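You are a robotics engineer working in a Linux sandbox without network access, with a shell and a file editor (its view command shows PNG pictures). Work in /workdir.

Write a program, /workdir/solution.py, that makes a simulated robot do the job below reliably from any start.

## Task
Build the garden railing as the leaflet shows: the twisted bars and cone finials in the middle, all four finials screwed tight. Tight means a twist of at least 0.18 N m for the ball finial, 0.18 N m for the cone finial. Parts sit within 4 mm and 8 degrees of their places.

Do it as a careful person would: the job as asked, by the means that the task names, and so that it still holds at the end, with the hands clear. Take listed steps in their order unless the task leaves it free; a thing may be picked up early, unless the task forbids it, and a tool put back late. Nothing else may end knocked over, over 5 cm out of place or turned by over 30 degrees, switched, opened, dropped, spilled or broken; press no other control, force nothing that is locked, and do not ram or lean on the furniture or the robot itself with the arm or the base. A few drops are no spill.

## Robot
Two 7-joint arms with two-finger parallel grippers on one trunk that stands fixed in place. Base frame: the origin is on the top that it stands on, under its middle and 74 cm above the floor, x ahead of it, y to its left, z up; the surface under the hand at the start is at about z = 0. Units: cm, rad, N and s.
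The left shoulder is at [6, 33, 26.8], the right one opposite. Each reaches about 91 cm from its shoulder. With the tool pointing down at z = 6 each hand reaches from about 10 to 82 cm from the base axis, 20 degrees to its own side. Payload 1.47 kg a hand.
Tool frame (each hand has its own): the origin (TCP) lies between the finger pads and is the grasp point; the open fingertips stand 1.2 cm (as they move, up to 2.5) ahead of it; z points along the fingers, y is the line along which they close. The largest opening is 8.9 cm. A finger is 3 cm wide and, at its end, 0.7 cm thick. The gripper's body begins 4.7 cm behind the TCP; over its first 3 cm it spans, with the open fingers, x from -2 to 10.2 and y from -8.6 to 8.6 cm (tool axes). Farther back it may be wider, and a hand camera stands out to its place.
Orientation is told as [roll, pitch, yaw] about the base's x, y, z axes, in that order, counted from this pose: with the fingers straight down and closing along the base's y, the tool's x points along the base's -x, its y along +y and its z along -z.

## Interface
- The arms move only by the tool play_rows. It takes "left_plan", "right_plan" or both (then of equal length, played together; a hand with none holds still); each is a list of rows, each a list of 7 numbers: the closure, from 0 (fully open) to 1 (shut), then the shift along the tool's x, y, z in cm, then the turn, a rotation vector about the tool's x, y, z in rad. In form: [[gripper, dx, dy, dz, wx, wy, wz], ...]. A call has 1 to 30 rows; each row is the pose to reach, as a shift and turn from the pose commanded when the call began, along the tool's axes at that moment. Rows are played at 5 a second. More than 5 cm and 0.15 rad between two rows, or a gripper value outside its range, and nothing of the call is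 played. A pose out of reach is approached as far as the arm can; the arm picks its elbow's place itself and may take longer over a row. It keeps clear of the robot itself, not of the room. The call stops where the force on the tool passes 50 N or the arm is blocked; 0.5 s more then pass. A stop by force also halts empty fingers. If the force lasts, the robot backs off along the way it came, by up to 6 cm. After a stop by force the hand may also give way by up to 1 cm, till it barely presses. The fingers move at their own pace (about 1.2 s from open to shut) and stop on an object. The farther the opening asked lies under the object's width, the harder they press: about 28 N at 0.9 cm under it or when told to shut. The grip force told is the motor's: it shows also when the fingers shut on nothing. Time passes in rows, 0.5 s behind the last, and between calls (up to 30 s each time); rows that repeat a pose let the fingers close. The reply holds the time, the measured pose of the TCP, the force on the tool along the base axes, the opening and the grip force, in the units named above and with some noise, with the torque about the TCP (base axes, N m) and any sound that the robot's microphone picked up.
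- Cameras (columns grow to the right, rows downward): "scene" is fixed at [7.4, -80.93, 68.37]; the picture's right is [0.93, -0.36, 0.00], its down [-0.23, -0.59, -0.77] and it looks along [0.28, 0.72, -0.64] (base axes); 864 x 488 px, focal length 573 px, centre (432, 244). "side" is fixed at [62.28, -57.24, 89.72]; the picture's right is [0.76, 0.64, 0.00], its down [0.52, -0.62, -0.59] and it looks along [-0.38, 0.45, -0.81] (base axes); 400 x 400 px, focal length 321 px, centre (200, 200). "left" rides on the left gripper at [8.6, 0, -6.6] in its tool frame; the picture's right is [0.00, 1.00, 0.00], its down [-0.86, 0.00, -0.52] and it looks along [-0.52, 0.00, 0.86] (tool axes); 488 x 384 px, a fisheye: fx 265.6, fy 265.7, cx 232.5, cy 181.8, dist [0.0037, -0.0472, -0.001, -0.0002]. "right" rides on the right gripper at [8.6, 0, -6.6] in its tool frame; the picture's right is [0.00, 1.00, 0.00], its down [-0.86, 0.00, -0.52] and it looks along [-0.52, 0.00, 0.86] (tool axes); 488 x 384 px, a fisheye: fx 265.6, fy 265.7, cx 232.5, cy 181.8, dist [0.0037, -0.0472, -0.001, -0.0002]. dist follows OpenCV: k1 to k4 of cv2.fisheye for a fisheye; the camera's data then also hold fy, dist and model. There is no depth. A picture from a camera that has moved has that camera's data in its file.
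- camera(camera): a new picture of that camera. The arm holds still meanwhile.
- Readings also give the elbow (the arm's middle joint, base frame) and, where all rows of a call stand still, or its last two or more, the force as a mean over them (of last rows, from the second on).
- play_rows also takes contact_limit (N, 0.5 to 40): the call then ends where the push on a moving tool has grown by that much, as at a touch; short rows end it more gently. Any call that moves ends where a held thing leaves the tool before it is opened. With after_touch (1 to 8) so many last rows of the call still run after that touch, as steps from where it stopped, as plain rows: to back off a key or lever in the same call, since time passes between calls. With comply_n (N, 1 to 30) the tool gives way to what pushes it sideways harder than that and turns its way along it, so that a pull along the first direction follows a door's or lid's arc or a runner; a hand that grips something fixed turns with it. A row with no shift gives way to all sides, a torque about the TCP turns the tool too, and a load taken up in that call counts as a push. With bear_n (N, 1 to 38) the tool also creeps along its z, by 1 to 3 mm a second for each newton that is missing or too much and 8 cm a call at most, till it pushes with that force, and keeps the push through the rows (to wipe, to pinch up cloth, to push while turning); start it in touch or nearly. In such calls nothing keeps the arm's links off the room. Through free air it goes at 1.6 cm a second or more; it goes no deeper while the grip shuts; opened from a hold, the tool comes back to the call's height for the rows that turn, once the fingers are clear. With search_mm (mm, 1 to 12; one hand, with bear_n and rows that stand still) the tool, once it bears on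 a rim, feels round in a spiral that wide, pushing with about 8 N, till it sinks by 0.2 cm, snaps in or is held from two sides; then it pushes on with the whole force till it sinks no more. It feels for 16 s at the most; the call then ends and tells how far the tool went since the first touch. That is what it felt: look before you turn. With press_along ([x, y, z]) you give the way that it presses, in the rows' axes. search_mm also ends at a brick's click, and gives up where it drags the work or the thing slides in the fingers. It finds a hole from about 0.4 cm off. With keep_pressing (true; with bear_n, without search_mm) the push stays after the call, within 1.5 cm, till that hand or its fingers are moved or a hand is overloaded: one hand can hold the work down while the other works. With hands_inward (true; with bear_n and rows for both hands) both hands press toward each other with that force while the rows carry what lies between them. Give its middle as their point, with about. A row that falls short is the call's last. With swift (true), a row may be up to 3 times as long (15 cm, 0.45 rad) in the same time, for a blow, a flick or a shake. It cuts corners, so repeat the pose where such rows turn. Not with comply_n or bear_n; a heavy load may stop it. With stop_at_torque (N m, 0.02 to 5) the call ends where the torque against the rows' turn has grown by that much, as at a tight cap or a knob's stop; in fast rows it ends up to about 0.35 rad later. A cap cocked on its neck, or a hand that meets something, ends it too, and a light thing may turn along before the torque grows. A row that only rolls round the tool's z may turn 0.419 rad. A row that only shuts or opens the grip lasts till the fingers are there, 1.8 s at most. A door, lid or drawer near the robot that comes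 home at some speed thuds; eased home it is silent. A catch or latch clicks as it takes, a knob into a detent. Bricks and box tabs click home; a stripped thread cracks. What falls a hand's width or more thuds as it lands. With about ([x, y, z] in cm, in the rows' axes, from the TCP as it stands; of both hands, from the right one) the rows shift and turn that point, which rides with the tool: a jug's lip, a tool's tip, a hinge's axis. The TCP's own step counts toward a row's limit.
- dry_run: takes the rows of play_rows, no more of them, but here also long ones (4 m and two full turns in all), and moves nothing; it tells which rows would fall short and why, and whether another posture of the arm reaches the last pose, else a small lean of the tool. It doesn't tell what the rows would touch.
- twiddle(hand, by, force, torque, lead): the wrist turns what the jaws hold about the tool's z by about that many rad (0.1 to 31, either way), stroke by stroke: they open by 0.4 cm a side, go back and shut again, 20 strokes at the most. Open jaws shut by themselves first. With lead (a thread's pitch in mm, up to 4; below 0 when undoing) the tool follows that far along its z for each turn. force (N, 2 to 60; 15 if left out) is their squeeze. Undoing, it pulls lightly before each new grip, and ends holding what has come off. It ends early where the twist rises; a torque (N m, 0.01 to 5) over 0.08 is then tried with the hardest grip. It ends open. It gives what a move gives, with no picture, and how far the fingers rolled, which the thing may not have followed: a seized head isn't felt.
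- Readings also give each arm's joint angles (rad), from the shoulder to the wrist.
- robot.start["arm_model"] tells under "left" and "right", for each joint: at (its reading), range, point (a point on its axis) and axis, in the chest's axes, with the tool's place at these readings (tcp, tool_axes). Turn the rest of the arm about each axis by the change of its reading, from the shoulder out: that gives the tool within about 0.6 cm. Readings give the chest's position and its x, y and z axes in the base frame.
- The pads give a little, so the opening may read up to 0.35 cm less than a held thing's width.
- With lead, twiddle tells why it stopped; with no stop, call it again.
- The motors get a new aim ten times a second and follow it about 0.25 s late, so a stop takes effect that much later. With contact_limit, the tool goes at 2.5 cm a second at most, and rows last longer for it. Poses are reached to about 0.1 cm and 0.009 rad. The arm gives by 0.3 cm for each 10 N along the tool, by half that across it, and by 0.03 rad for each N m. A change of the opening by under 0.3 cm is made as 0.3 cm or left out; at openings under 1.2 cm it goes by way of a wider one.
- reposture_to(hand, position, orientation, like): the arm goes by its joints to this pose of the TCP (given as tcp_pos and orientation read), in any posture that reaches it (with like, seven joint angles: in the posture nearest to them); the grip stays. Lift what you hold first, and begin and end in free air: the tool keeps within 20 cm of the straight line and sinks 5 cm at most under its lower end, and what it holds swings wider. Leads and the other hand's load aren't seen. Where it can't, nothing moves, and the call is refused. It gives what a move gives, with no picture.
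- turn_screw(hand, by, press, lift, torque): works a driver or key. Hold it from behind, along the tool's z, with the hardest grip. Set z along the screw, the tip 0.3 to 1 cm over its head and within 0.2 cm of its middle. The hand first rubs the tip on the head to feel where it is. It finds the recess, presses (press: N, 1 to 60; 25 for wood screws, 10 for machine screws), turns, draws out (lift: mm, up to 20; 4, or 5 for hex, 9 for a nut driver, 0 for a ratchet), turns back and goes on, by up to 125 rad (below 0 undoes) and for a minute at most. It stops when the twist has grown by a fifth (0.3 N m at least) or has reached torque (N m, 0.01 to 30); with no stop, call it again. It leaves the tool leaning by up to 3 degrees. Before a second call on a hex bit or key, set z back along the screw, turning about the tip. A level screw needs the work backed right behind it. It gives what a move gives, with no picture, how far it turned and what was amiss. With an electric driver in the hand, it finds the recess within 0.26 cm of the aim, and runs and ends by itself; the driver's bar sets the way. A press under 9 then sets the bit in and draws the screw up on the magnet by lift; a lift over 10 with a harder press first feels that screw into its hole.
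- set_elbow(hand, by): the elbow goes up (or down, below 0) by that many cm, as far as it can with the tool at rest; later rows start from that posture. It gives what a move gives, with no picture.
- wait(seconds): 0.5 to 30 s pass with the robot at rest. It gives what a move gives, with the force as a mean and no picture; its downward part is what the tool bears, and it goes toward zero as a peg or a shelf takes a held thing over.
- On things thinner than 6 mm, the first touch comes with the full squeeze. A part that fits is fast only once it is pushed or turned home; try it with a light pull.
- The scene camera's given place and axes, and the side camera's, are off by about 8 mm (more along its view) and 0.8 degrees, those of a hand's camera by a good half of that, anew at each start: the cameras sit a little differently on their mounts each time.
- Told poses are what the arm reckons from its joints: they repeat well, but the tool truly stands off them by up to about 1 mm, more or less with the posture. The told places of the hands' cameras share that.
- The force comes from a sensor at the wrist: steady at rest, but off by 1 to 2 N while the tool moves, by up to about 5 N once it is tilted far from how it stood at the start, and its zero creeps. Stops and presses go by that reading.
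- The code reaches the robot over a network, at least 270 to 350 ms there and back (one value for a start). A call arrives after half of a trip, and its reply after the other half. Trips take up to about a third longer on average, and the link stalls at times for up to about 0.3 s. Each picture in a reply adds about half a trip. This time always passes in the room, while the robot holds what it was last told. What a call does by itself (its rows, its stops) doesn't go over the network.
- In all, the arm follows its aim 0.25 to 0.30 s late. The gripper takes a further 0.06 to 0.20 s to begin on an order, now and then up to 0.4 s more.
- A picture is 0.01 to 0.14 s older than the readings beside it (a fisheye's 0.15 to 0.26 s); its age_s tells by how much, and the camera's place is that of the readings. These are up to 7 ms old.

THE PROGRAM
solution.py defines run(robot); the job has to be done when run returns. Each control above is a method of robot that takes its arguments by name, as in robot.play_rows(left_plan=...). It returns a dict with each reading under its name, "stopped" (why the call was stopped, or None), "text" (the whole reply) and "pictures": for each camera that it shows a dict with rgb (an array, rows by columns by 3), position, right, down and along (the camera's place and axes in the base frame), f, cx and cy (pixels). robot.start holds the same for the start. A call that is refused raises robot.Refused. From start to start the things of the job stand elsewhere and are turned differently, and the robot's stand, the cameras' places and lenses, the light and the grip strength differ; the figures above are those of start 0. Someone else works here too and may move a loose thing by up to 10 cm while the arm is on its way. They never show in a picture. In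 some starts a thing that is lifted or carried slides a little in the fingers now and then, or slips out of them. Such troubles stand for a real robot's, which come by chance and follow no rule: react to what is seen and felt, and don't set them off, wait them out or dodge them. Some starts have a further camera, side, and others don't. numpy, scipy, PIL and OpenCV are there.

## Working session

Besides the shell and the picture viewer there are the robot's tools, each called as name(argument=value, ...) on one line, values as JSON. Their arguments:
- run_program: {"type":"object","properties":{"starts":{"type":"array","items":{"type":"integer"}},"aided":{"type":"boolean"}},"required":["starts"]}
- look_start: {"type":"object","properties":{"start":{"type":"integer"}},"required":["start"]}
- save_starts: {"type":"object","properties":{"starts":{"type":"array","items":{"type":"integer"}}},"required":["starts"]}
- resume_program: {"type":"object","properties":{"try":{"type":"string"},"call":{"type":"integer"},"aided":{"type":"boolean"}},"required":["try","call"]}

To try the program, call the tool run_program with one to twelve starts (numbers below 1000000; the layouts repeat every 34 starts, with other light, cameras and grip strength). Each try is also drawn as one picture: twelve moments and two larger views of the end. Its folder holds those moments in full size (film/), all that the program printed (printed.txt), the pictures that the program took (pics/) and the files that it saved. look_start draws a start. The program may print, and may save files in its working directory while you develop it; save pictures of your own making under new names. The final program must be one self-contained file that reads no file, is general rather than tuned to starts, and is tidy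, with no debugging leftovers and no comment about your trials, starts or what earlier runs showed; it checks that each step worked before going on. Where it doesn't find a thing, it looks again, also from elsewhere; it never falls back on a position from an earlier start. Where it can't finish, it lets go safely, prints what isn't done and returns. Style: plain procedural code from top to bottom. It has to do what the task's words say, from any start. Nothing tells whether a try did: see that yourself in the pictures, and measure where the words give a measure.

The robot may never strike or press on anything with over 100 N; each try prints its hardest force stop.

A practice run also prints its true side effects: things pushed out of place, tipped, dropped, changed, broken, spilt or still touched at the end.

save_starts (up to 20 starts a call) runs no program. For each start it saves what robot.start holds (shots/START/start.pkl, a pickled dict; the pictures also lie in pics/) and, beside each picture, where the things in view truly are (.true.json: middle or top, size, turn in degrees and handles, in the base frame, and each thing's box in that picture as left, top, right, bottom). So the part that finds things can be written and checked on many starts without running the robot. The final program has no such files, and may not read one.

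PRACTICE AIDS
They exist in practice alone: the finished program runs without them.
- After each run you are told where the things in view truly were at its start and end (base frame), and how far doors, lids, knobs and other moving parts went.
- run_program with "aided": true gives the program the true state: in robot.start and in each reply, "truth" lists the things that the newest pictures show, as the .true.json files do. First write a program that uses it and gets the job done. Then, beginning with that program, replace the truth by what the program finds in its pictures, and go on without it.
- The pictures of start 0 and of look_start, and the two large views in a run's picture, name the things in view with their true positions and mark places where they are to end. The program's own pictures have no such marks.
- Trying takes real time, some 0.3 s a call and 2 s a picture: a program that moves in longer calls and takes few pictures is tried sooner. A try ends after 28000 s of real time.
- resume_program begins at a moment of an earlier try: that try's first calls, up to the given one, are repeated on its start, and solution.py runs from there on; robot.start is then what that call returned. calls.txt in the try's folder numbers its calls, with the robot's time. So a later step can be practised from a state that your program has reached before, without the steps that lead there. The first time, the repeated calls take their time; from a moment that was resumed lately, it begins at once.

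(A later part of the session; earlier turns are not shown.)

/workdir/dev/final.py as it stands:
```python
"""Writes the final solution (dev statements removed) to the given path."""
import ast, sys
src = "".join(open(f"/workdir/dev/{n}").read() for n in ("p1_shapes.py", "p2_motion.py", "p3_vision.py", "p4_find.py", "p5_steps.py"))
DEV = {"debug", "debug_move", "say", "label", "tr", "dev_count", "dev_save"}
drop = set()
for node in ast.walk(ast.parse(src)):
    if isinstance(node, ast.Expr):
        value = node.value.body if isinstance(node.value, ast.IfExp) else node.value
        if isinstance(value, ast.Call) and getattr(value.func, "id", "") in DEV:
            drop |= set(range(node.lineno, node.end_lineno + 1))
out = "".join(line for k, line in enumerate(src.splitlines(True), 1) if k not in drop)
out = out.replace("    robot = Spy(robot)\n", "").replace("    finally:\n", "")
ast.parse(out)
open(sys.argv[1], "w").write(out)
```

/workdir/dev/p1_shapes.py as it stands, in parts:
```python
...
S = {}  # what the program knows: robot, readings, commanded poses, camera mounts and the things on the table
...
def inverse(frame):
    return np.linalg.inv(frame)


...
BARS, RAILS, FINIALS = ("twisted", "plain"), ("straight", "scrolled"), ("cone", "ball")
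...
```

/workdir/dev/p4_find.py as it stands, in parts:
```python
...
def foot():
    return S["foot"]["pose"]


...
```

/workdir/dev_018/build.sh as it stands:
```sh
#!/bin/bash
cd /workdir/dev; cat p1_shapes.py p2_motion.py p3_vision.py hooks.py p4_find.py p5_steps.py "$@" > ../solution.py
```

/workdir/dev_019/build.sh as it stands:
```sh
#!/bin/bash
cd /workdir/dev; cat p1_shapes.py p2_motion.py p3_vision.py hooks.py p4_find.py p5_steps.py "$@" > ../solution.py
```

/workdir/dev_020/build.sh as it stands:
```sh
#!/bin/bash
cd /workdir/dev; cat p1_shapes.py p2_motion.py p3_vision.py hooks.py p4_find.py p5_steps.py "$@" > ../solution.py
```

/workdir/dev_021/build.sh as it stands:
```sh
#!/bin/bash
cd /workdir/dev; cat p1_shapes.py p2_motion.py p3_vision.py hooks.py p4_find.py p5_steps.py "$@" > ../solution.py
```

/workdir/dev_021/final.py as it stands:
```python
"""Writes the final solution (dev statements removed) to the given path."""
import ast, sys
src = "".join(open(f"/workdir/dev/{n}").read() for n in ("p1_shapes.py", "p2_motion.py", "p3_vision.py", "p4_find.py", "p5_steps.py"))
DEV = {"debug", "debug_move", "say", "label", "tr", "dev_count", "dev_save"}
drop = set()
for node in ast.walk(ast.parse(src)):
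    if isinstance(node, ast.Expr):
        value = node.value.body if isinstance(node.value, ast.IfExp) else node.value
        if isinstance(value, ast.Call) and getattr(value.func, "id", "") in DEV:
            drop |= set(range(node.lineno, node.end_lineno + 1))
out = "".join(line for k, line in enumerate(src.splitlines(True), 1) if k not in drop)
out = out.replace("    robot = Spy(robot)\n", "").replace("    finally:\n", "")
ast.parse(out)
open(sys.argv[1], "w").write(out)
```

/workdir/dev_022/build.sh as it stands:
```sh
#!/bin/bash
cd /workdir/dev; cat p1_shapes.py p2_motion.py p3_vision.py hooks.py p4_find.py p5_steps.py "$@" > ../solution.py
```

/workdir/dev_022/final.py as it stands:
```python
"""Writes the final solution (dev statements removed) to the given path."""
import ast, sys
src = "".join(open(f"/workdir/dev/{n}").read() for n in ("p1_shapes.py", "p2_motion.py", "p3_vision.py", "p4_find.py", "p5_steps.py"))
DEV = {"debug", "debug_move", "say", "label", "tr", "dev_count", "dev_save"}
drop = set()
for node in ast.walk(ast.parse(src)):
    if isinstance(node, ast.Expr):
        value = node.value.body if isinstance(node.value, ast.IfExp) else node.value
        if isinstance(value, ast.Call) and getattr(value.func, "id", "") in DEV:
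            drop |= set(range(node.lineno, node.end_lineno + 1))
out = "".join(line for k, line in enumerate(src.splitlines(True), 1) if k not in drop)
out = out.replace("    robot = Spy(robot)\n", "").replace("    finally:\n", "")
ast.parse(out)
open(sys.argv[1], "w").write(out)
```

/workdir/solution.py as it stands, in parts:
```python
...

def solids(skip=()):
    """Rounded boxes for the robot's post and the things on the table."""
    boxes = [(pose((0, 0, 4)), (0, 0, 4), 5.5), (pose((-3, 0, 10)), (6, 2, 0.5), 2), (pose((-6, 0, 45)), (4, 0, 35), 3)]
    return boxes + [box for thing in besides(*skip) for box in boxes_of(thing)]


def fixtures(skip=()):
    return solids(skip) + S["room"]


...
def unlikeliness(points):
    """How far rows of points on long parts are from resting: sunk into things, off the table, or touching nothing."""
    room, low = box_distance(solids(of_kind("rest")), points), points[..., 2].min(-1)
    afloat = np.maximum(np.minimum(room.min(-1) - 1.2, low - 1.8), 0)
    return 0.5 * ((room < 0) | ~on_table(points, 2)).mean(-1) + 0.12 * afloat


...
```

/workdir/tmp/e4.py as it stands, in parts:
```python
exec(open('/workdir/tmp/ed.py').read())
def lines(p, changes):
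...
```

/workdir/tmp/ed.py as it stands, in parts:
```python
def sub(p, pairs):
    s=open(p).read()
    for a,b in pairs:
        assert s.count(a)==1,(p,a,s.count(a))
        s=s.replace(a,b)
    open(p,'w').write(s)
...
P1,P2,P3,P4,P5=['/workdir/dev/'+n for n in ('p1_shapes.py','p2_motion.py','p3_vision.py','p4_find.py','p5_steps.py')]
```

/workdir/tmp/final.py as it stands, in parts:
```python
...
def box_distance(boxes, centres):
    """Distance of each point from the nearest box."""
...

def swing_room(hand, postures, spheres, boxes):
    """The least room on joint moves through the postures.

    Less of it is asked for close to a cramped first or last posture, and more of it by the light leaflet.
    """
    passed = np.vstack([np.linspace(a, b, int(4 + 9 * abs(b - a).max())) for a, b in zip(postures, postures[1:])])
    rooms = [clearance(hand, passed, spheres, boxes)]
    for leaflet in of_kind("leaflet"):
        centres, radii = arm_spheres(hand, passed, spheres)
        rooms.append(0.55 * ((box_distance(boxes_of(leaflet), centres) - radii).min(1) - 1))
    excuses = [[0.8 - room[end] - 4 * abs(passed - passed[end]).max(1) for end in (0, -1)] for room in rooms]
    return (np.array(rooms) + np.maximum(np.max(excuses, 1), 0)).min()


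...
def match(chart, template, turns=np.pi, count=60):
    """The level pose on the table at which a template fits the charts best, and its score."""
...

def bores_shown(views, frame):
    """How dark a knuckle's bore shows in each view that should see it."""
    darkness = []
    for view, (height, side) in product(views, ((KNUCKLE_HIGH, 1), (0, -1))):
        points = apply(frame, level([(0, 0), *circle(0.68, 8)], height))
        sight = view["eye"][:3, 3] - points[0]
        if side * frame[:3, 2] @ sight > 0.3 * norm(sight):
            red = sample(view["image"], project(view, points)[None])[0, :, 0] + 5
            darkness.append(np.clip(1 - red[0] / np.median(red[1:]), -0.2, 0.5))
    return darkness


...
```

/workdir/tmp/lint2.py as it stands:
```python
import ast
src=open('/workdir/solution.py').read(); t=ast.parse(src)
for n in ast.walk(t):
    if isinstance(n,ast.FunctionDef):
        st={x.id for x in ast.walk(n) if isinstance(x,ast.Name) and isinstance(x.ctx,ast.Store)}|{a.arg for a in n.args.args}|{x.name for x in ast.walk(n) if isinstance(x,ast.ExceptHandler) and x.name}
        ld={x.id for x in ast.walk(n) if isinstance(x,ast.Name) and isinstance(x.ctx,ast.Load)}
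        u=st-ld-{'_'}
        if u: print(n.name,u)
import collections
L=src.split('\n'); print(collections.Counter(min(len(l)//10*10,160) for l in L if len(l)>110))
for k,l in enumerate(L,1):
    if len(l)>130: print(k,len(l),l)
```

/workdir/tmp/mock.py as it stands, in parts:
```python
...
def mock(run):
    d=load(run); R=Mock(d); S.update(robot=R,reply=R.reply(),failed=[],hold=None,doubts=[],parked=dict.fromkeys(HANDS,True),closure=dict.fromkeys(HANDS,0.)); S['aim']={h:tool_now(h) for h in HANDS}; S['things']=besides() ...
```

```bash
cd /workdir && cat tmp/sem.diff
```

```text
## postures
- wrist, now = (goals[:, :3, 3] - 20 * goals[:, :3, 2] - shoulder(hand), chain(hand, joints)[2][:, :3, 3] - shoulder(hand))
+ wrist = goals[:, :3, 3] - 20 * goals[:, :3, 2] - shoulder(hand)
+ now = chain(hand, joints)[2][:, :3, 3] - shoulder(hand)
## hand_spheres
- spheres = [(x, side * (inner + out), tip - back, radius) for side in (1, -1) for out, back, radius, xs in ((0.35, 0.35, 0.36, (-1.2, -0.4, 0.4, 1.2)), (0.35, 1.1, 0.4, (-1.15, 0, 1.15)), (0.7, 2.2, 0.8, (-0.85, 0.85)), (0.7, 3.5, 0.9, (-0.8, 0.8)), (1.4, 5.0, 
+ finger = [(0.35, 0.35, 0.36, (-1.2, -0.4, 0.4, 1.2)), (0.35, 1.1, 0.4, (-1.15, 0, 1.15)), (0.7, 2.2, 0.8, (-0.85, 0.85)), (0.7, 3.5, 0.9, (-0.8, 0.8)), (1.4, 5.0, 1.4, (-0.6, 0.6)), (2.8, 6.6, 1.9, (0,))]
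+ spheres = [(x, side * (inner + out), tip - back, radius) for side in (1, -1) for out, back, radius, xs in finger for x in xs]
## hoists
- pull = np.clip(far - np.sqrt(max(60 ** 2 - max(height - 2, 0) ** 2, 400)) - 6, 0, rise) if far > 30 else -min(30 - far, rise)
+ reach = np.sqrt(max(60 ** 2 - max(height - 2, 0) ** 2, 400))
+ pull = np.clip(far - reach - 6, 0, rise) if far > 30 else -min(30 - far, rise)
## swing
- return not reply['stopped'] and np.linalg.norm(chain(hand, joints_now(hand)[None])[0][0] - points[-1], axis=1).max() < 7
+ reached = chain(hand, joints_now(hand)[None])[0][0]
+ return not reply['stopped'] and np.linalg.norm(reached - points[-1], axis=1).max() < 7
## travel
- way = next(filter(None, (route(hand, option['joints'], goal, load, attempt > 0, stray) for stray in (0, 6, 12))), None)
+ ways = (route(hand, option['joints'], goal, load, attempt > 0, stray) for stray in (0, 6, 12))
+ way = next(filter(None, ways), None)
## in_reach
- return not len(poses) or 'every row is in reach' in S['robot'].dry_run(**{f'{hand}_plan': rows_for(hand, poses)})['text']
+ rows = rows_for(hand, poses)
+ return not rows or 'every row is in reach' in S['robot'].dry_run(**{f'{hand}_plan': rows})['text']
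## outline
- seen = marks[5].any(1) & (sample(view['free'], marks[3][:, None] + marks[4][:, None] * np.array([[-2.0], [3.0]])).min(1) > 0)
+ flanks = marks[3][:, None] + marks[4][:, None] * np.array([[-2.0], [3.0]])
+ seen = marks[5].any(1) & (sample(view['free'], flanks).min(1) > 0)
## fit
- found.append((k, own, normal, (pixels * normal).sum(1) + offset, first <= model['solids'][-1][-1], weight))
+ outer = first <= model['solids'][-1][-1]
+ found.append((k, own, normal, (pixels * normal).sum(1) + offset, outer, weight))
## besides
- return [thing for thing in S['things'] if thing['pose'] is not None and (not any((thing is left_out for left_out in things)))]
+ return [thing for thing in S['things'] if thing['pose'] is not None and all((thing is not each for each in things))]
## TEMPLATES
- TEMPLATES = {'foot': [('iron', 2.6, rectangle(15.5, 1.2), 0.5), *[('iron', 1.3, rectangle(1.1, 1.4, x, y), 0.125) for x in (-14, 14) for y in (-3.9, 3.9)], *[('iron', 1.3, rectangle(10.5, 0.7, 0, y), -0.4) for y in (-4, 4)], *[('iron', 1.3, rectangle(0.6, 4, x
+ TEMPLATES = {'foot': [('iron', 2.6, rectangle(15.5, 1.2), 0.5), *[('iron', 1.3, rectangle(1.1, 1.4, x, y), 0.125) for x in (-14, 14) for y in (-3.9, 3.9)], *[('iron', 1.3, rectangle(10.5, 0.7, 0, y), -0.4) for y in (-4, 4)], *[('iron', 1.3, rectangle(0.6, 4, x
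## tints
- copper, brass = (np.clip((red - yellow / 4 - 0.07) / 0.12, 0, 1), np.clip((yellow - 1.3 * red - 0.12) / 0.15, 0, 1))
+ copper = np.clip((red - yellow / 4 - 0.07) / 0.12, 0, 1)
+ brass = np.clip((yellow - 1.3 * red - 0.12) / 0.15, 0, 1)
## coarse_rays
- 
+ def coarse_rays(view):
+ return rays(view, np.stack(np.indices(view['free'].shape)[::-1], -1)[2::4, 2::4])
## full_size
- 
+ def full_size(view, mask):
+ return cv2.resize(np.uint8(mask), view['free'].shape[::-1], interpolation=cv2.INTER_NEAREST)
## unblocked
- sight = rays(view, np.stack(np.indices(view['free'].shape)[::-1], -1)[2::4, 2::4])
- hidden = cv2.resize(np.uint8((sight @ out.T > limits).any(-1)), view['free'].shape[::-1], interpolation=cv2.INTER_NEAREST)
+ hidden = full_size(view, (coarse_rays(view) @ out.T > limits).any(-1))
## over_table
- sight = rays(view, np.stack(np.indices(view['free'].shape)[::-1], -1)[2::4, 2::4])
+ sight = coarse_rays(view)
- inside = cv2.resize(np.uint8(on_table(spots, 1)), view['free'].shape[::-1], interpolation=cv2.INTER_NEAREST)
- return dict(view, free=view['free'] & inside)
+ return dict(view, free=view['free'] & full_size(view, on_table(spots, 1)))
## patch_mask
- fine = cv2.fillPoly(np.zeros(np.array(size) * 3, np.float32), [np.int32(np.round((corners * 3 + 1) * 16))], 1, cv2.LINE_8, 4)
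+ fine = np.zeros(np.array(size) * 3, np.float32)
+ cv2.fillPoly(fine, [np.int32(np.round((corners * 3 + 1) * 16))], 1, cv2.LINE_8, 4)
## on_table
- return (abs(points[..., 0] - (far - 10) / 2) < (far + 10) / 2 - margin) & (points[..., 1] > right + margin) & (points[..., 1] < left - margin)
+ x, y = (points[..., 0], points[..., 1])
+ return (x > -10 + margin) & (x < far - margin) & (y > right + margin) & (y < left - margin)
## table_edges
- for axis, band, start, step in ((0, slice(90, 270), 120, 1), (1, slice(40, 160), 110, -1), (1, slice(40, 160), 250, 1)):
+ scans = [(0, slice(90, 270), 120, 1), (1, slice(40, 160), 110, -1), (1, slice(40, 160), 250, 1)]
+ for axis, band, start, step in scans:
## shown
- return sum(((mask & view['free']).sum() for mask, view in zip(masks, views))) / (sum((mask.sum() for mask in masks)) + 1)
+ free = sum(((mask & view['free']).sum() for mask, view in zip(masks, views)))
+ return free / (sum((mask.sum() for mask in masks)) + 1)
## judged
- doubt = anyhow * (0.09 if kind == 'straight' else 0.03) + 0.15 * max(sunk - 0.15, 0) + max(0.45 - shown(views, kind, frame), 0)
+ doubt = anyhow * (0.09 if kind == 'straight' else 0.03) + 0.15 * max(sunk - 0.15, 0)
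+ doubt += max(0.45 - shown(views, kind, frame), 0)
## blobs
- values = cv2.GaussianBlur(chart(tint, height) * np.minimum(chart('seen', height) + 0.3, 1), (0, 0), 1.2) * allowed
+ values = chart(tint, height) * np.minimum(chart('seen', height) + 0.3, 1)
+ values = cv2.GaussianBlur(values, (0, 0), 1.2) * allowed
## probe
- return map_coordinates(volume, ((points - (*CORNER, LEVELS[0])) / (CELL, CELL, 1)).T, order=1, mode='nearest').mean(0)
+ cells = (points - (*CORNER, LEVELS[0])) / (CELL, CELL, 1)
+ return map_coordinates(volume, cells.T, order=1, mode='nearest').mean(0)
## unlikeliness
- return 0.5 * ((room < 0) | ~on_table(points, 2)).mean(-1) + 0.12 * np.maximum(np.minimum(room.min(-1) - 1.2, low - 1.8), 0)
+ afloat = np.maximum(np.minimum(room.min(-1) - 1.2, low - 1.8), 0)
+ return 0.5 * ((room < 0) | ~on_table(points, 2)).mean(-1) + 0.12 * afloat
## clearest_line
- seeds = (*CORNER, LEVELS[0]) + (CELL, CELL, 1) * np.argwhere((volume > 0.45) & (volume - cv2.blur(volume, (11, 11)) > 0.2))
+ cells = np.argwhere((volume > 0.45) & (volume - cv2.blur(volume, (11, 11)) > 0.2))
+ seeds = (*CORNER, LEVELS[0]) + (CELL, CELL, 1) * cells
- scores = on - np.maximum(*beside) - np.maximum(0.4 - points[..., 2].min(1), 0) - 0.15 * abs(ways[:, 2]) - unlikeliness(points)
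+ sunk = np.maximum(0.4 - points[..., 2].min(1), 0)
+ scores = on - np.maximum(*beside) - sunk - 0.15 * abs(ways[:, 2]) - unlikeliness(points)
## candidates
- finds.append(as_find(identify_round(kinds, spot, views_for(kinds[0], spot, views, besides() + sure(finds)))))
+ near = views_for(kinds[0], spot, views, besides() + sure(finds))
+ finds.append(as_find(identify_round(kinds, spot, near)))
## find_parts
- for score, kind, frame in max(allotments, key=lambda entries: sum((entry[0] for entry in entries))):
- debug('found', kind, round(score, 2), middle_of(kind, frame), round(lean(frame), 2))
+ for _, kind, frame in max(allotments, key=lambda entries: sum((entry[0] for entry in entries))):
+ debug('found', kind, round(_, 2), middle_of(kind, frame), round(lean(frame), 2))
## calibrate
- frames = {hand: shifted(nudged(start, (x[0], x[1], 0, 0, 0, x[2])), side * x[3:6]) for hand, side in zip(HANDS, (1, -1))}
+ frame = nudged(start, (x[0], x[1], 0, 0, 0, x[2]))
+ frames = {hand: shifted(frame, side * x[3:6]) for hand, side in zip(HANDS, (1, -1))}
- return [(dict(view, eye=nudged(view['told'], mounts[view['hand']])), model, frame) for view, model, frame in scene]
+ return [(dict(view, eye=nudged(view['told'], mounts[view['hand']])), *rest) for view, *rest in scene]
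## ROUND_FOOT
- 
+ ROUND_FOOT = [(0.9, 0.5, 0, 0.35), (0.9, -0.1, 0, -0.3), (2.3, 0.3, 0.35, 0), (3.7, 0.55, 0, -0.3), (3.7, 0, 0, 0.3), (5.2, 0.3, -0.35, 0)]
## view_at
- ranked = choose(hand, [{'path': [tool], 'cost': cost} for tool, cost in tools], OPEN, alone=True, stances=STANCES[:1])
+ options = [{'path': [tool], 'cost': cost} for tool, cost in tools]
+ ranked = choose(hand, options, OPEN, alone=True, stances=STANCES[:1])
## foot_views
- for yaw, pitch, roll, right in ((0.9, 0.5, 0, 0.35), (0.9, -0.1, 0, -0.3), (2.3, 0.3, 0.35, 0), (3.7, 0.55, 0, -0.3), (3.7, 0, 0, 0.3), (5.2, 0.3, -0.35, 0)):
+ for yaw, pitch, roll, right in ROUND_FOOT:
## first_survey
- S['clutter'] = np.maximum(iron_volume([without(over_table(unblocked(view)), drawn(besides())) for view in high]) - 0.3, 0)
+ bare = [without(over_table(unblocked(view)), drawn(besides())) for view in high]
+ S['clutter'] = np.maximum(iron_volume(bare) - 0.3, 0)
## in_place
- share = overlap(views_for(kind, middle_of(kind, frame), [unblocked(view) for view in views], besides(thing)), kind, frame)
+ near = views_for(kind, middle_of(kind, frame), [unblocked(view) for view in views], besides(thing))
+ share = overlap(near, kind, frame)
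## ROUGH_LEANS
- 
+ ROUGH_LEANS = [(0, 0), (0.5, 0), (-0.5, 0), (0, 0.3), (0, -0.3), (0, 0.6), (0, -0.6), (0.9, 0), *product((0.5, -0.5), (0.35, -0.35))]
## off_table
- 
+ def off_table(tool, width):
+ tips = apply(tool, level(rectangle(1.5, width / 2 + 0.7), tip_ahead(width)))
+ return raised(tool, max(0.13 - tips[:, 2].min(), 0))
## grip_on
- tool = pose(point, axes) @ pose((0.6 * axes[2, 0], 0, bite - tip_ahead(width)))
- tips = apply(tool, level(rectangle(1.5, width / 2 + 0.7), tip_ahead(width)))
- return raised(tool, max(0.13 - tips[:, 2].min(), 0))
+ return off_table(pose(point, axes) @ pose((0.6 * axes[2, 0], 0, bite - tip_ahead(width))), width)
## holds
- ways.append({'helds': [inverse(tool) @ own for tool, own in zip(tools, turned)], 'tools': tools, 'cost': 4 * abs(tilt)})
+ helds = [inverse(tool) @ own for tool, own in zip(tools, turned)]
+ ways.append({'helds': helds, 'tools': tools, 'cost': 4 * abs(tilt)})
- ways.append({'helds': [own @ flat_pose(0, 0, 0, heading(own[1, :2]) - np.pi / 2)], 'tools': [tool], 'cost': cost})
+ held = own @ flat_pose(0, 0, 0, heading(own[1, :2]) - np.pi / 2)
+ ways.append({'helds': [held], 'tools': [tool], 'cost': cost})
## rough_holds
- piece = (level(rectangle(1.2, 0.4), 0)[:, [2, 0, 1]] if kind in RAILS else level(rectangle(0.65, 0.65), 0)) @ frame[:3, :3].T
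+ section = level(rectangle(1.2, 0.4), 0)[:, [2, 0, 1]] if kind in RAILS else level(rectangle(0.65, 0.65), 0)
+ piece = section @ frame[:3, :3].T
- leans = [(0, 0), (0.5, 0), (-0.5, 0), (0, 0.3), (0, -0.3), (0, 0.6), (0, -0.6), (0.9, 0), *product((0.5, -0.5), (0.35, -0.35))]
- for (offset, aside, yaw, slope, cost), (pitch, roll), bite, play_room in product(starts, leans, (1.0, 0.5), (2.6, 1.1)):
+ for start, (pitch, roll), bite, play_room in product(starts, ROUGH_LEANS, (1.0, 0.5), (2.6, 1.1)):
+ offset, aside, yaw, slope, cost = start
- point = middle_of(kind, frame) + offset * axis + aside * axes[:, 0] + (across.max() + across.min()) / 2 * axes[:, 1]
+ centring = (across.max() + across.min()) / 2
+ point = middle_of(kind, frame) + offset * axis + aside * axes[:, 0] + centring * axes[:, 1]
## settings
- tool = max([frame @ flat_pose(0, 0, 0, spin) @ inverse(held) for spin in spins(1 + lying(frame))], key=lambda tool: -tool[2, 2])
- extra = max(lean(tool @ pose(axes=DOWNWARD)) - (1.12 if tool[2, 0] > 0.3 else 0.56 if tool[2, 0] < -0.3 else 0.8), 0)
+ tools = [frame @ flat_pose(0, 0, 0, spin) @ inverse(held) for spin in spins(1 + lying(frame))]
+ tool = max(tools, key=lambda tool: -tool[2, 2])
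+ steepest = 1.12 if tool[2, 0] > 0.3 else 0.56 if tool[2, 0] < -0.3 else 0.8
+ extra = max(lean(tool @ pose(axes=DOWNWARD)) - steepest, 0)
- options.append({'path': [raised(tool, 4), tool @ pose((0, 0, -4)), tool], 'cost': cost + 5 * extra, 'frame': frame})
+ path = [raised(tool, 4), tool @ pose((0, 0, -4)), tool]
+ options.append({'path': path, 'cost': cost + 5 * extra, 'frame': frame})
## plan_carry
- sure = all(((rough or best['room'] > 0.55) and (not best['flip']) and (not failures(hand, best)) for best in (takes[0], gives[0])))
- plans.append(dict(hold, hand=hand, takes=takes, sure=sure, score=takes[0]['score'] + gives[0]['score'] - hold['cost'] - 0.5 * (hand != S['busy'])))
+ safe = all(((rough or best['room'] > 0.55) and (not best['flip']) and (not failures(hand, best)) for best in (takes[0], gives[0])))
+ score = takes[0]['score'] + gives[0]['score'] - hold['cost'] - 0.5 * (hand != S['busy'])
+ plans.append(dict(hold, hand=hand, takes=takes, sure=safe, score=score))
## free_places
- spots = np.array([(a, b, 1.5) for a in np.arange(14, min(far, 80) - 8, 4) for b in np.arange(right + 10, left - 9, 4)])
+ spots = np.array(list(product(np.arange(14, min(far, 80) - 8, 4), np.arange(right + 10, left - 9, 4), [1.5])))
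## good_places
- plans = plan_carry(thing, [(frame, 0) for frame, _ in places[::12 if symmetric else 1]], deliveries) if places else []
+ samples = [(frame, 0) for frame, _ in places[::12 if symmetric else 1]]
+ plans = plan_carry(thing, samples, deliveries) if places else []
- good = [take['frame'] for plan in plans for take in plan['takes'] if plan['score'] - plan['takes'][0]['score'] + take['score'] > least]
+ good = [grip['frame'] for plan in plans for grip in plan['takes'] if plan['score'] - plan['takes'][0]['score'] + grip['score'] > least]
## tipped
- return grounded(kind, pose(axes=turn((angle, 0, 0) if kind in RAILS else (0, angle, 0))) @ pose((0, 0, -MIDDLES[kind])))
+ axes = turn((angle, 0, 0) if kind in RAILS else (0, angle, 0))
+ return grounded(kind, pose(axes=axes) @ pose((0, 0, -MIDDLES[kind])))
## plan_stopover
- rest, landing = (tipped(kind, min(POSTURES[kind], key=lambda tilt: abs(tilt - lean(frame)))), tipped(kind, lean(frame)))
+ rest = tipped(kind, min(POSTURES[kind], key=lambda tilt: abs(tilt - lean(frame))))
+ landing = tipped(kind, lean(frame))
## on_railing
- return (box_distance([box for part in (S['foot'], *built()) for box in boxes_of(part)], body[:, :3]) - body[:, 3]).min() < 0.5
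+ boxes = [box for part in (S['foot'], *built()) for box in boxes_of(part)]
+ return (box_distance(boxes, body[:, :3]) - body[:, 3]).min() < 0.5
## drags
- tool = tool_pose(middle + offset * along + top * UP + 0.4 * way, heading(way) + yaw, pitch, roll) @ pose((0, 0, -tip_ahead(0)))
+ tips = tool_pose(middle + offset * along + top * UP + 0.4 * way, heading(way) + yaw, pitch, roll)
+ tool = tips @ pose((0, 0, -tip_ahead(0)))
## take
- grip = thing['pose'] @ own
- grip = raised(grip, max(0.13 - apply(grip, level(rectangle(1.5, plan['width'] / 2 + 0.7), tip_ahead(plan['width'])))[:, 2].min(), 0))
+ grip = off_table(thing['pose'] @ own, plan['width'])
## measure_held
- fits.append((quality - 0.01 * slid - min(0.3 * abs(swung), 0.09), x + (0, 0, -slid, 0, swung, 0), nudged(start, x) @ back))
+ merit = quality - 0.01 * slid - min(0.3 * abs(swung), 0.09)
+ fits.append((merit, x + (0, 0, -slid, 0, swung, 0), nudged(start, x) @ back))
## straddle
- tool = tool_pose(seat[:3, 3] + offset * inward(seat) + (tips + tip_ahead(width)) * UP, heading(foot()[:3, 0]) + yaw)
+ place = seat[:3, 3] + offset * inward(seat) + (tips + tip_ahead(width)) * UP
+ tool = tool_pose(place, heading(foot()[:3, 0]) + yaw)
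- slide(hand, raised(S['aim'][hand], option['path'][1][2, 3] - tool_now(hand)[2, 3]), step=0.1, contact_limit=5)
+ short = option['path'][1][2, 3] - tool_now(hand)[2, 3]
+ slide(hand, raised(S['aim'][hand], short), step=0.1, contact_limit=5)
```

```bash
cd /workdir && cat > tmp/e5.py <<'EOF'
exec(open('/workdir/tmp/ed.py').read())
import re
def rename(p, func, old, new):
    s=open(p).read(); i=s.index(f'def {func}('); j=s.find('\n\n\n',i); body=s[i:j]
    head,rest=body.split('\n',1)
    doc=re.match(r'\s*""".*?"""\n',rest,re.S); doc=doc.group(0) if doc else ''
    f=lambda t: re.sub(rf'(?<![\w."]){old}(?![\w"(])',new,t)
    open(p,'w').write(s[:i]+f(head)+'\n'+doc+f(rest[len(doc):])+s[j:])
sub(P2,[('def solids(','def solid_boxes('),('return solids(skip)','return solid_boxes(skip)')])
sub(P4,[('box_distance(solids(','box_distance(solid_boxes(')])
rename(P2,'hoists','inward','home')
rename(P2,'swing_room','postures','stops')
rename(P2,'travel','postures','stops')
rename(P3,'outline','column','field')
rename(P3,'outline','lower','deep')
rename(P4,'over_table','sight','lines')
rename(P4,'views_for','sight','line')
rename(P4,'bores_shown','sight','line')
EOF
cp -r dev tmp/dev_tmp; python3 tmp/e5.py; diff -r tmp/dev_tmp dev | grep '^>' ; rm -rf tmp/dev_tmp; python3 dev/final.py solution.py && python3 tmp/lint.py -v && python3 tmp/lint2.py; cat tmp/m1.py; (time python3 tmp/f4.py '020_start263') 2>&1 | tail -12 & (time python3 tmp/m1.py) 2>&1 | tail -22; wait
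```

```text
> def solid_boxes(skip=()):
>     return solid_boxes(skip) + S["room"]
>     home = (shoulder(hand) - tool[:3, 3]) * (1, 1, 0)
>     far, tops = norm(home), []
>         shifts = [home / far * pull * share for share in ((0, 0.5, 1) if far > 26 else (1, 0.5, 0))]
> def swing_room(hand, stops, spheres, boxes):
>     passed = np.vstack([np.linspace(a, b, int(4 + 9 * abs(b - a).max())) for a, b in zip(stops, stops[1:])])
>         top, stops = way
>         debug("detour", attempt) if len(stops) > 2 else None
>         if all(swing(hand, posture) for posture in stops[1:]):
>     marks = [np.concatenate(field) for field in zip(*pieces)]
>     for rim, deep in model["holes"]:
>         if deep is not None:
>             sign = np.where(within(np.float32(project(view, points[deep])), marks[3], 0), -1, 1)[:, None]
>             below = stations(view, points, deep[::-1], step * 0.6)
>     marks = [np.concatenate(field) for field in zip(*pieces)]
>     return [field[seen] for field in marks] if seen.any() else None
>     lines = coarse_rays(view)
>     spots = view["eye"][:3, 3] + lines * view["eye"][2, 3] / np.maximum(-lines[..., 2:], 0.01)
>         line = np.linspace(point, view["eye"][:3, 3], 50)[3:]
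>                   or box_distance(boxes_of(thing), line).min() < 1.2]
>         line = view["eye"][:3, 3] - points[0]
>         if side * frame[:3, 2] @ line > 0.3 * norm(line):
>     room, low = box_distance(solid_boxes(of_kind("rest")), points), points[..., 2].min(-1)
unused [] longest 120 lines 2574
Counter({110: 127, 120: 9})
exec(open('/workdir/tmp/mock.py').read())
import glob
for run in ('019_start239','019_start240','019_start245','019_start246','019_start247','019_start249','016_start201'):
    R=mock(run); out=[]
    for kind,x in STEPS[-4:]:
        have=[t for t in built() if t['kind']==kind and t['seat'][0,3]==x]
        thing=have[0] if have else {'kind':kind,'pose':foot()@pose((x,0,19.3))}
        if not have: S['things'].append(thing)
        R.width=GRIPS[kind][1]; R.torque=False; t0=time.time(); R.calls.clear()
        ok=fasten(thing,x); out.append((kind[0],x,ok,S['busy'][0],R.calls.count('swing'),R.calls.count('twiddle'),round(time.time()-t0,1)))
    print(run,out,[l for l in LOG if 'route' in l[0] or 'failed' in l[0]])
020_start263 | str e0.1,0.0 t0/0 ; scr e0.1,-0.0 t29/32 | miss [] asked 8 min 0.73 35

real	0m35.941s
user	0m35.757s
sys	0m0.140s
019_start239 [('c', -4.0, True, 'r', 3, 3, 1.2), ('c', 4.0, True, 'r', 3, 3, 1.2), ('b', -12.0, True, 'r', 3, 3, 1.5), ('b', 12.0, True, 'r', 3, 3, 1.4)] []
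019_start240 [('c', -4.0, True, 'l', 3, 3, 1.2), ('c', 4.0, False, 'l', 3, 0, 3.0), ('b', -12.0, True, 'l', 3, 3, 1.4), ('b', 12.0, True, 'l', 3, 3, 1.4)] []
019_start245 [('c', -4.0, True, 'r', 3, 3, 1.3), ('c', 4.0, True, 'r', 3, 3, 1.2), ('b', -12.0, True, 'r', 3, 3, 1.3), ('b', 12.0, True, 'r', 3, 3, 1.4)] []
019_start246 [('c', -4.0, True, 'l', 3, 3, 1.2), ('c', 4.0, True, 'l', 3, 3, 1.3), ('b', -12.0, True, 'l', 3, 3, 1.5), ('b', 12.0, True, 'l', 3, 3, 1.9)] []
019_start247 [('c', -4.0, True, 'l', 3, 3, 1.4), ('c', 4.0, True, 'l', 3, 3, 1.3), ('b', -12.0, True, 'l', 3, 3, 1.5), ('b', 12.0, True, 'l', 3, 3, 1.4)] []
019_start249 [('c', -4.0, True, 'r', 3, 3, 1.2), ('c', 4.0, True, 'r', 3, 3, 1.2), ('b', -12.0, True, 'r', 3, 3, 1.4), ('b', 12.0, True, 'r', 3, 3, 1.5)] []
016_start201 [('c', -4.0, True, 'l', 3, 3, 1.2), ('c', 4.0, True, 'l', 3, 3, 1.2), ('b', -12.0, True, 'l', 3, 3, 1.4), ('b', 12.0, True, 'l', 3, 3, 1.4)] []

real	0m40.910s
user	0m40.042s
sys	0m0.132s
```

```bash
cd /workdir && cat > tmp/m3.py <<'EOF'
exec(open('/workdir/tmp/mock.py').read())
R=mock('019_start240')
print([(t['kind'],(inverse(foot())@t['pose'])[:3,3].round(1),'seat' in t) for t in S['things'] if t['kind'] in FINIALS])
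EOF
python3 tmp/m3.py; rm -rf dev_023; cp -r dev dev_023; dev/build.sh; python3 tmp/lint.py
```

```text
[('ball', array([-12. ,   0. ,  19.3]), True), ('cone', array([-4. , -0. , 19.3]), True), ('cone', array([ 4. ,  0. , 19.3]), True), ('ball', array([10.6, -0. , 20.5]), False)]
unused [] longest 282 lines 2674
```

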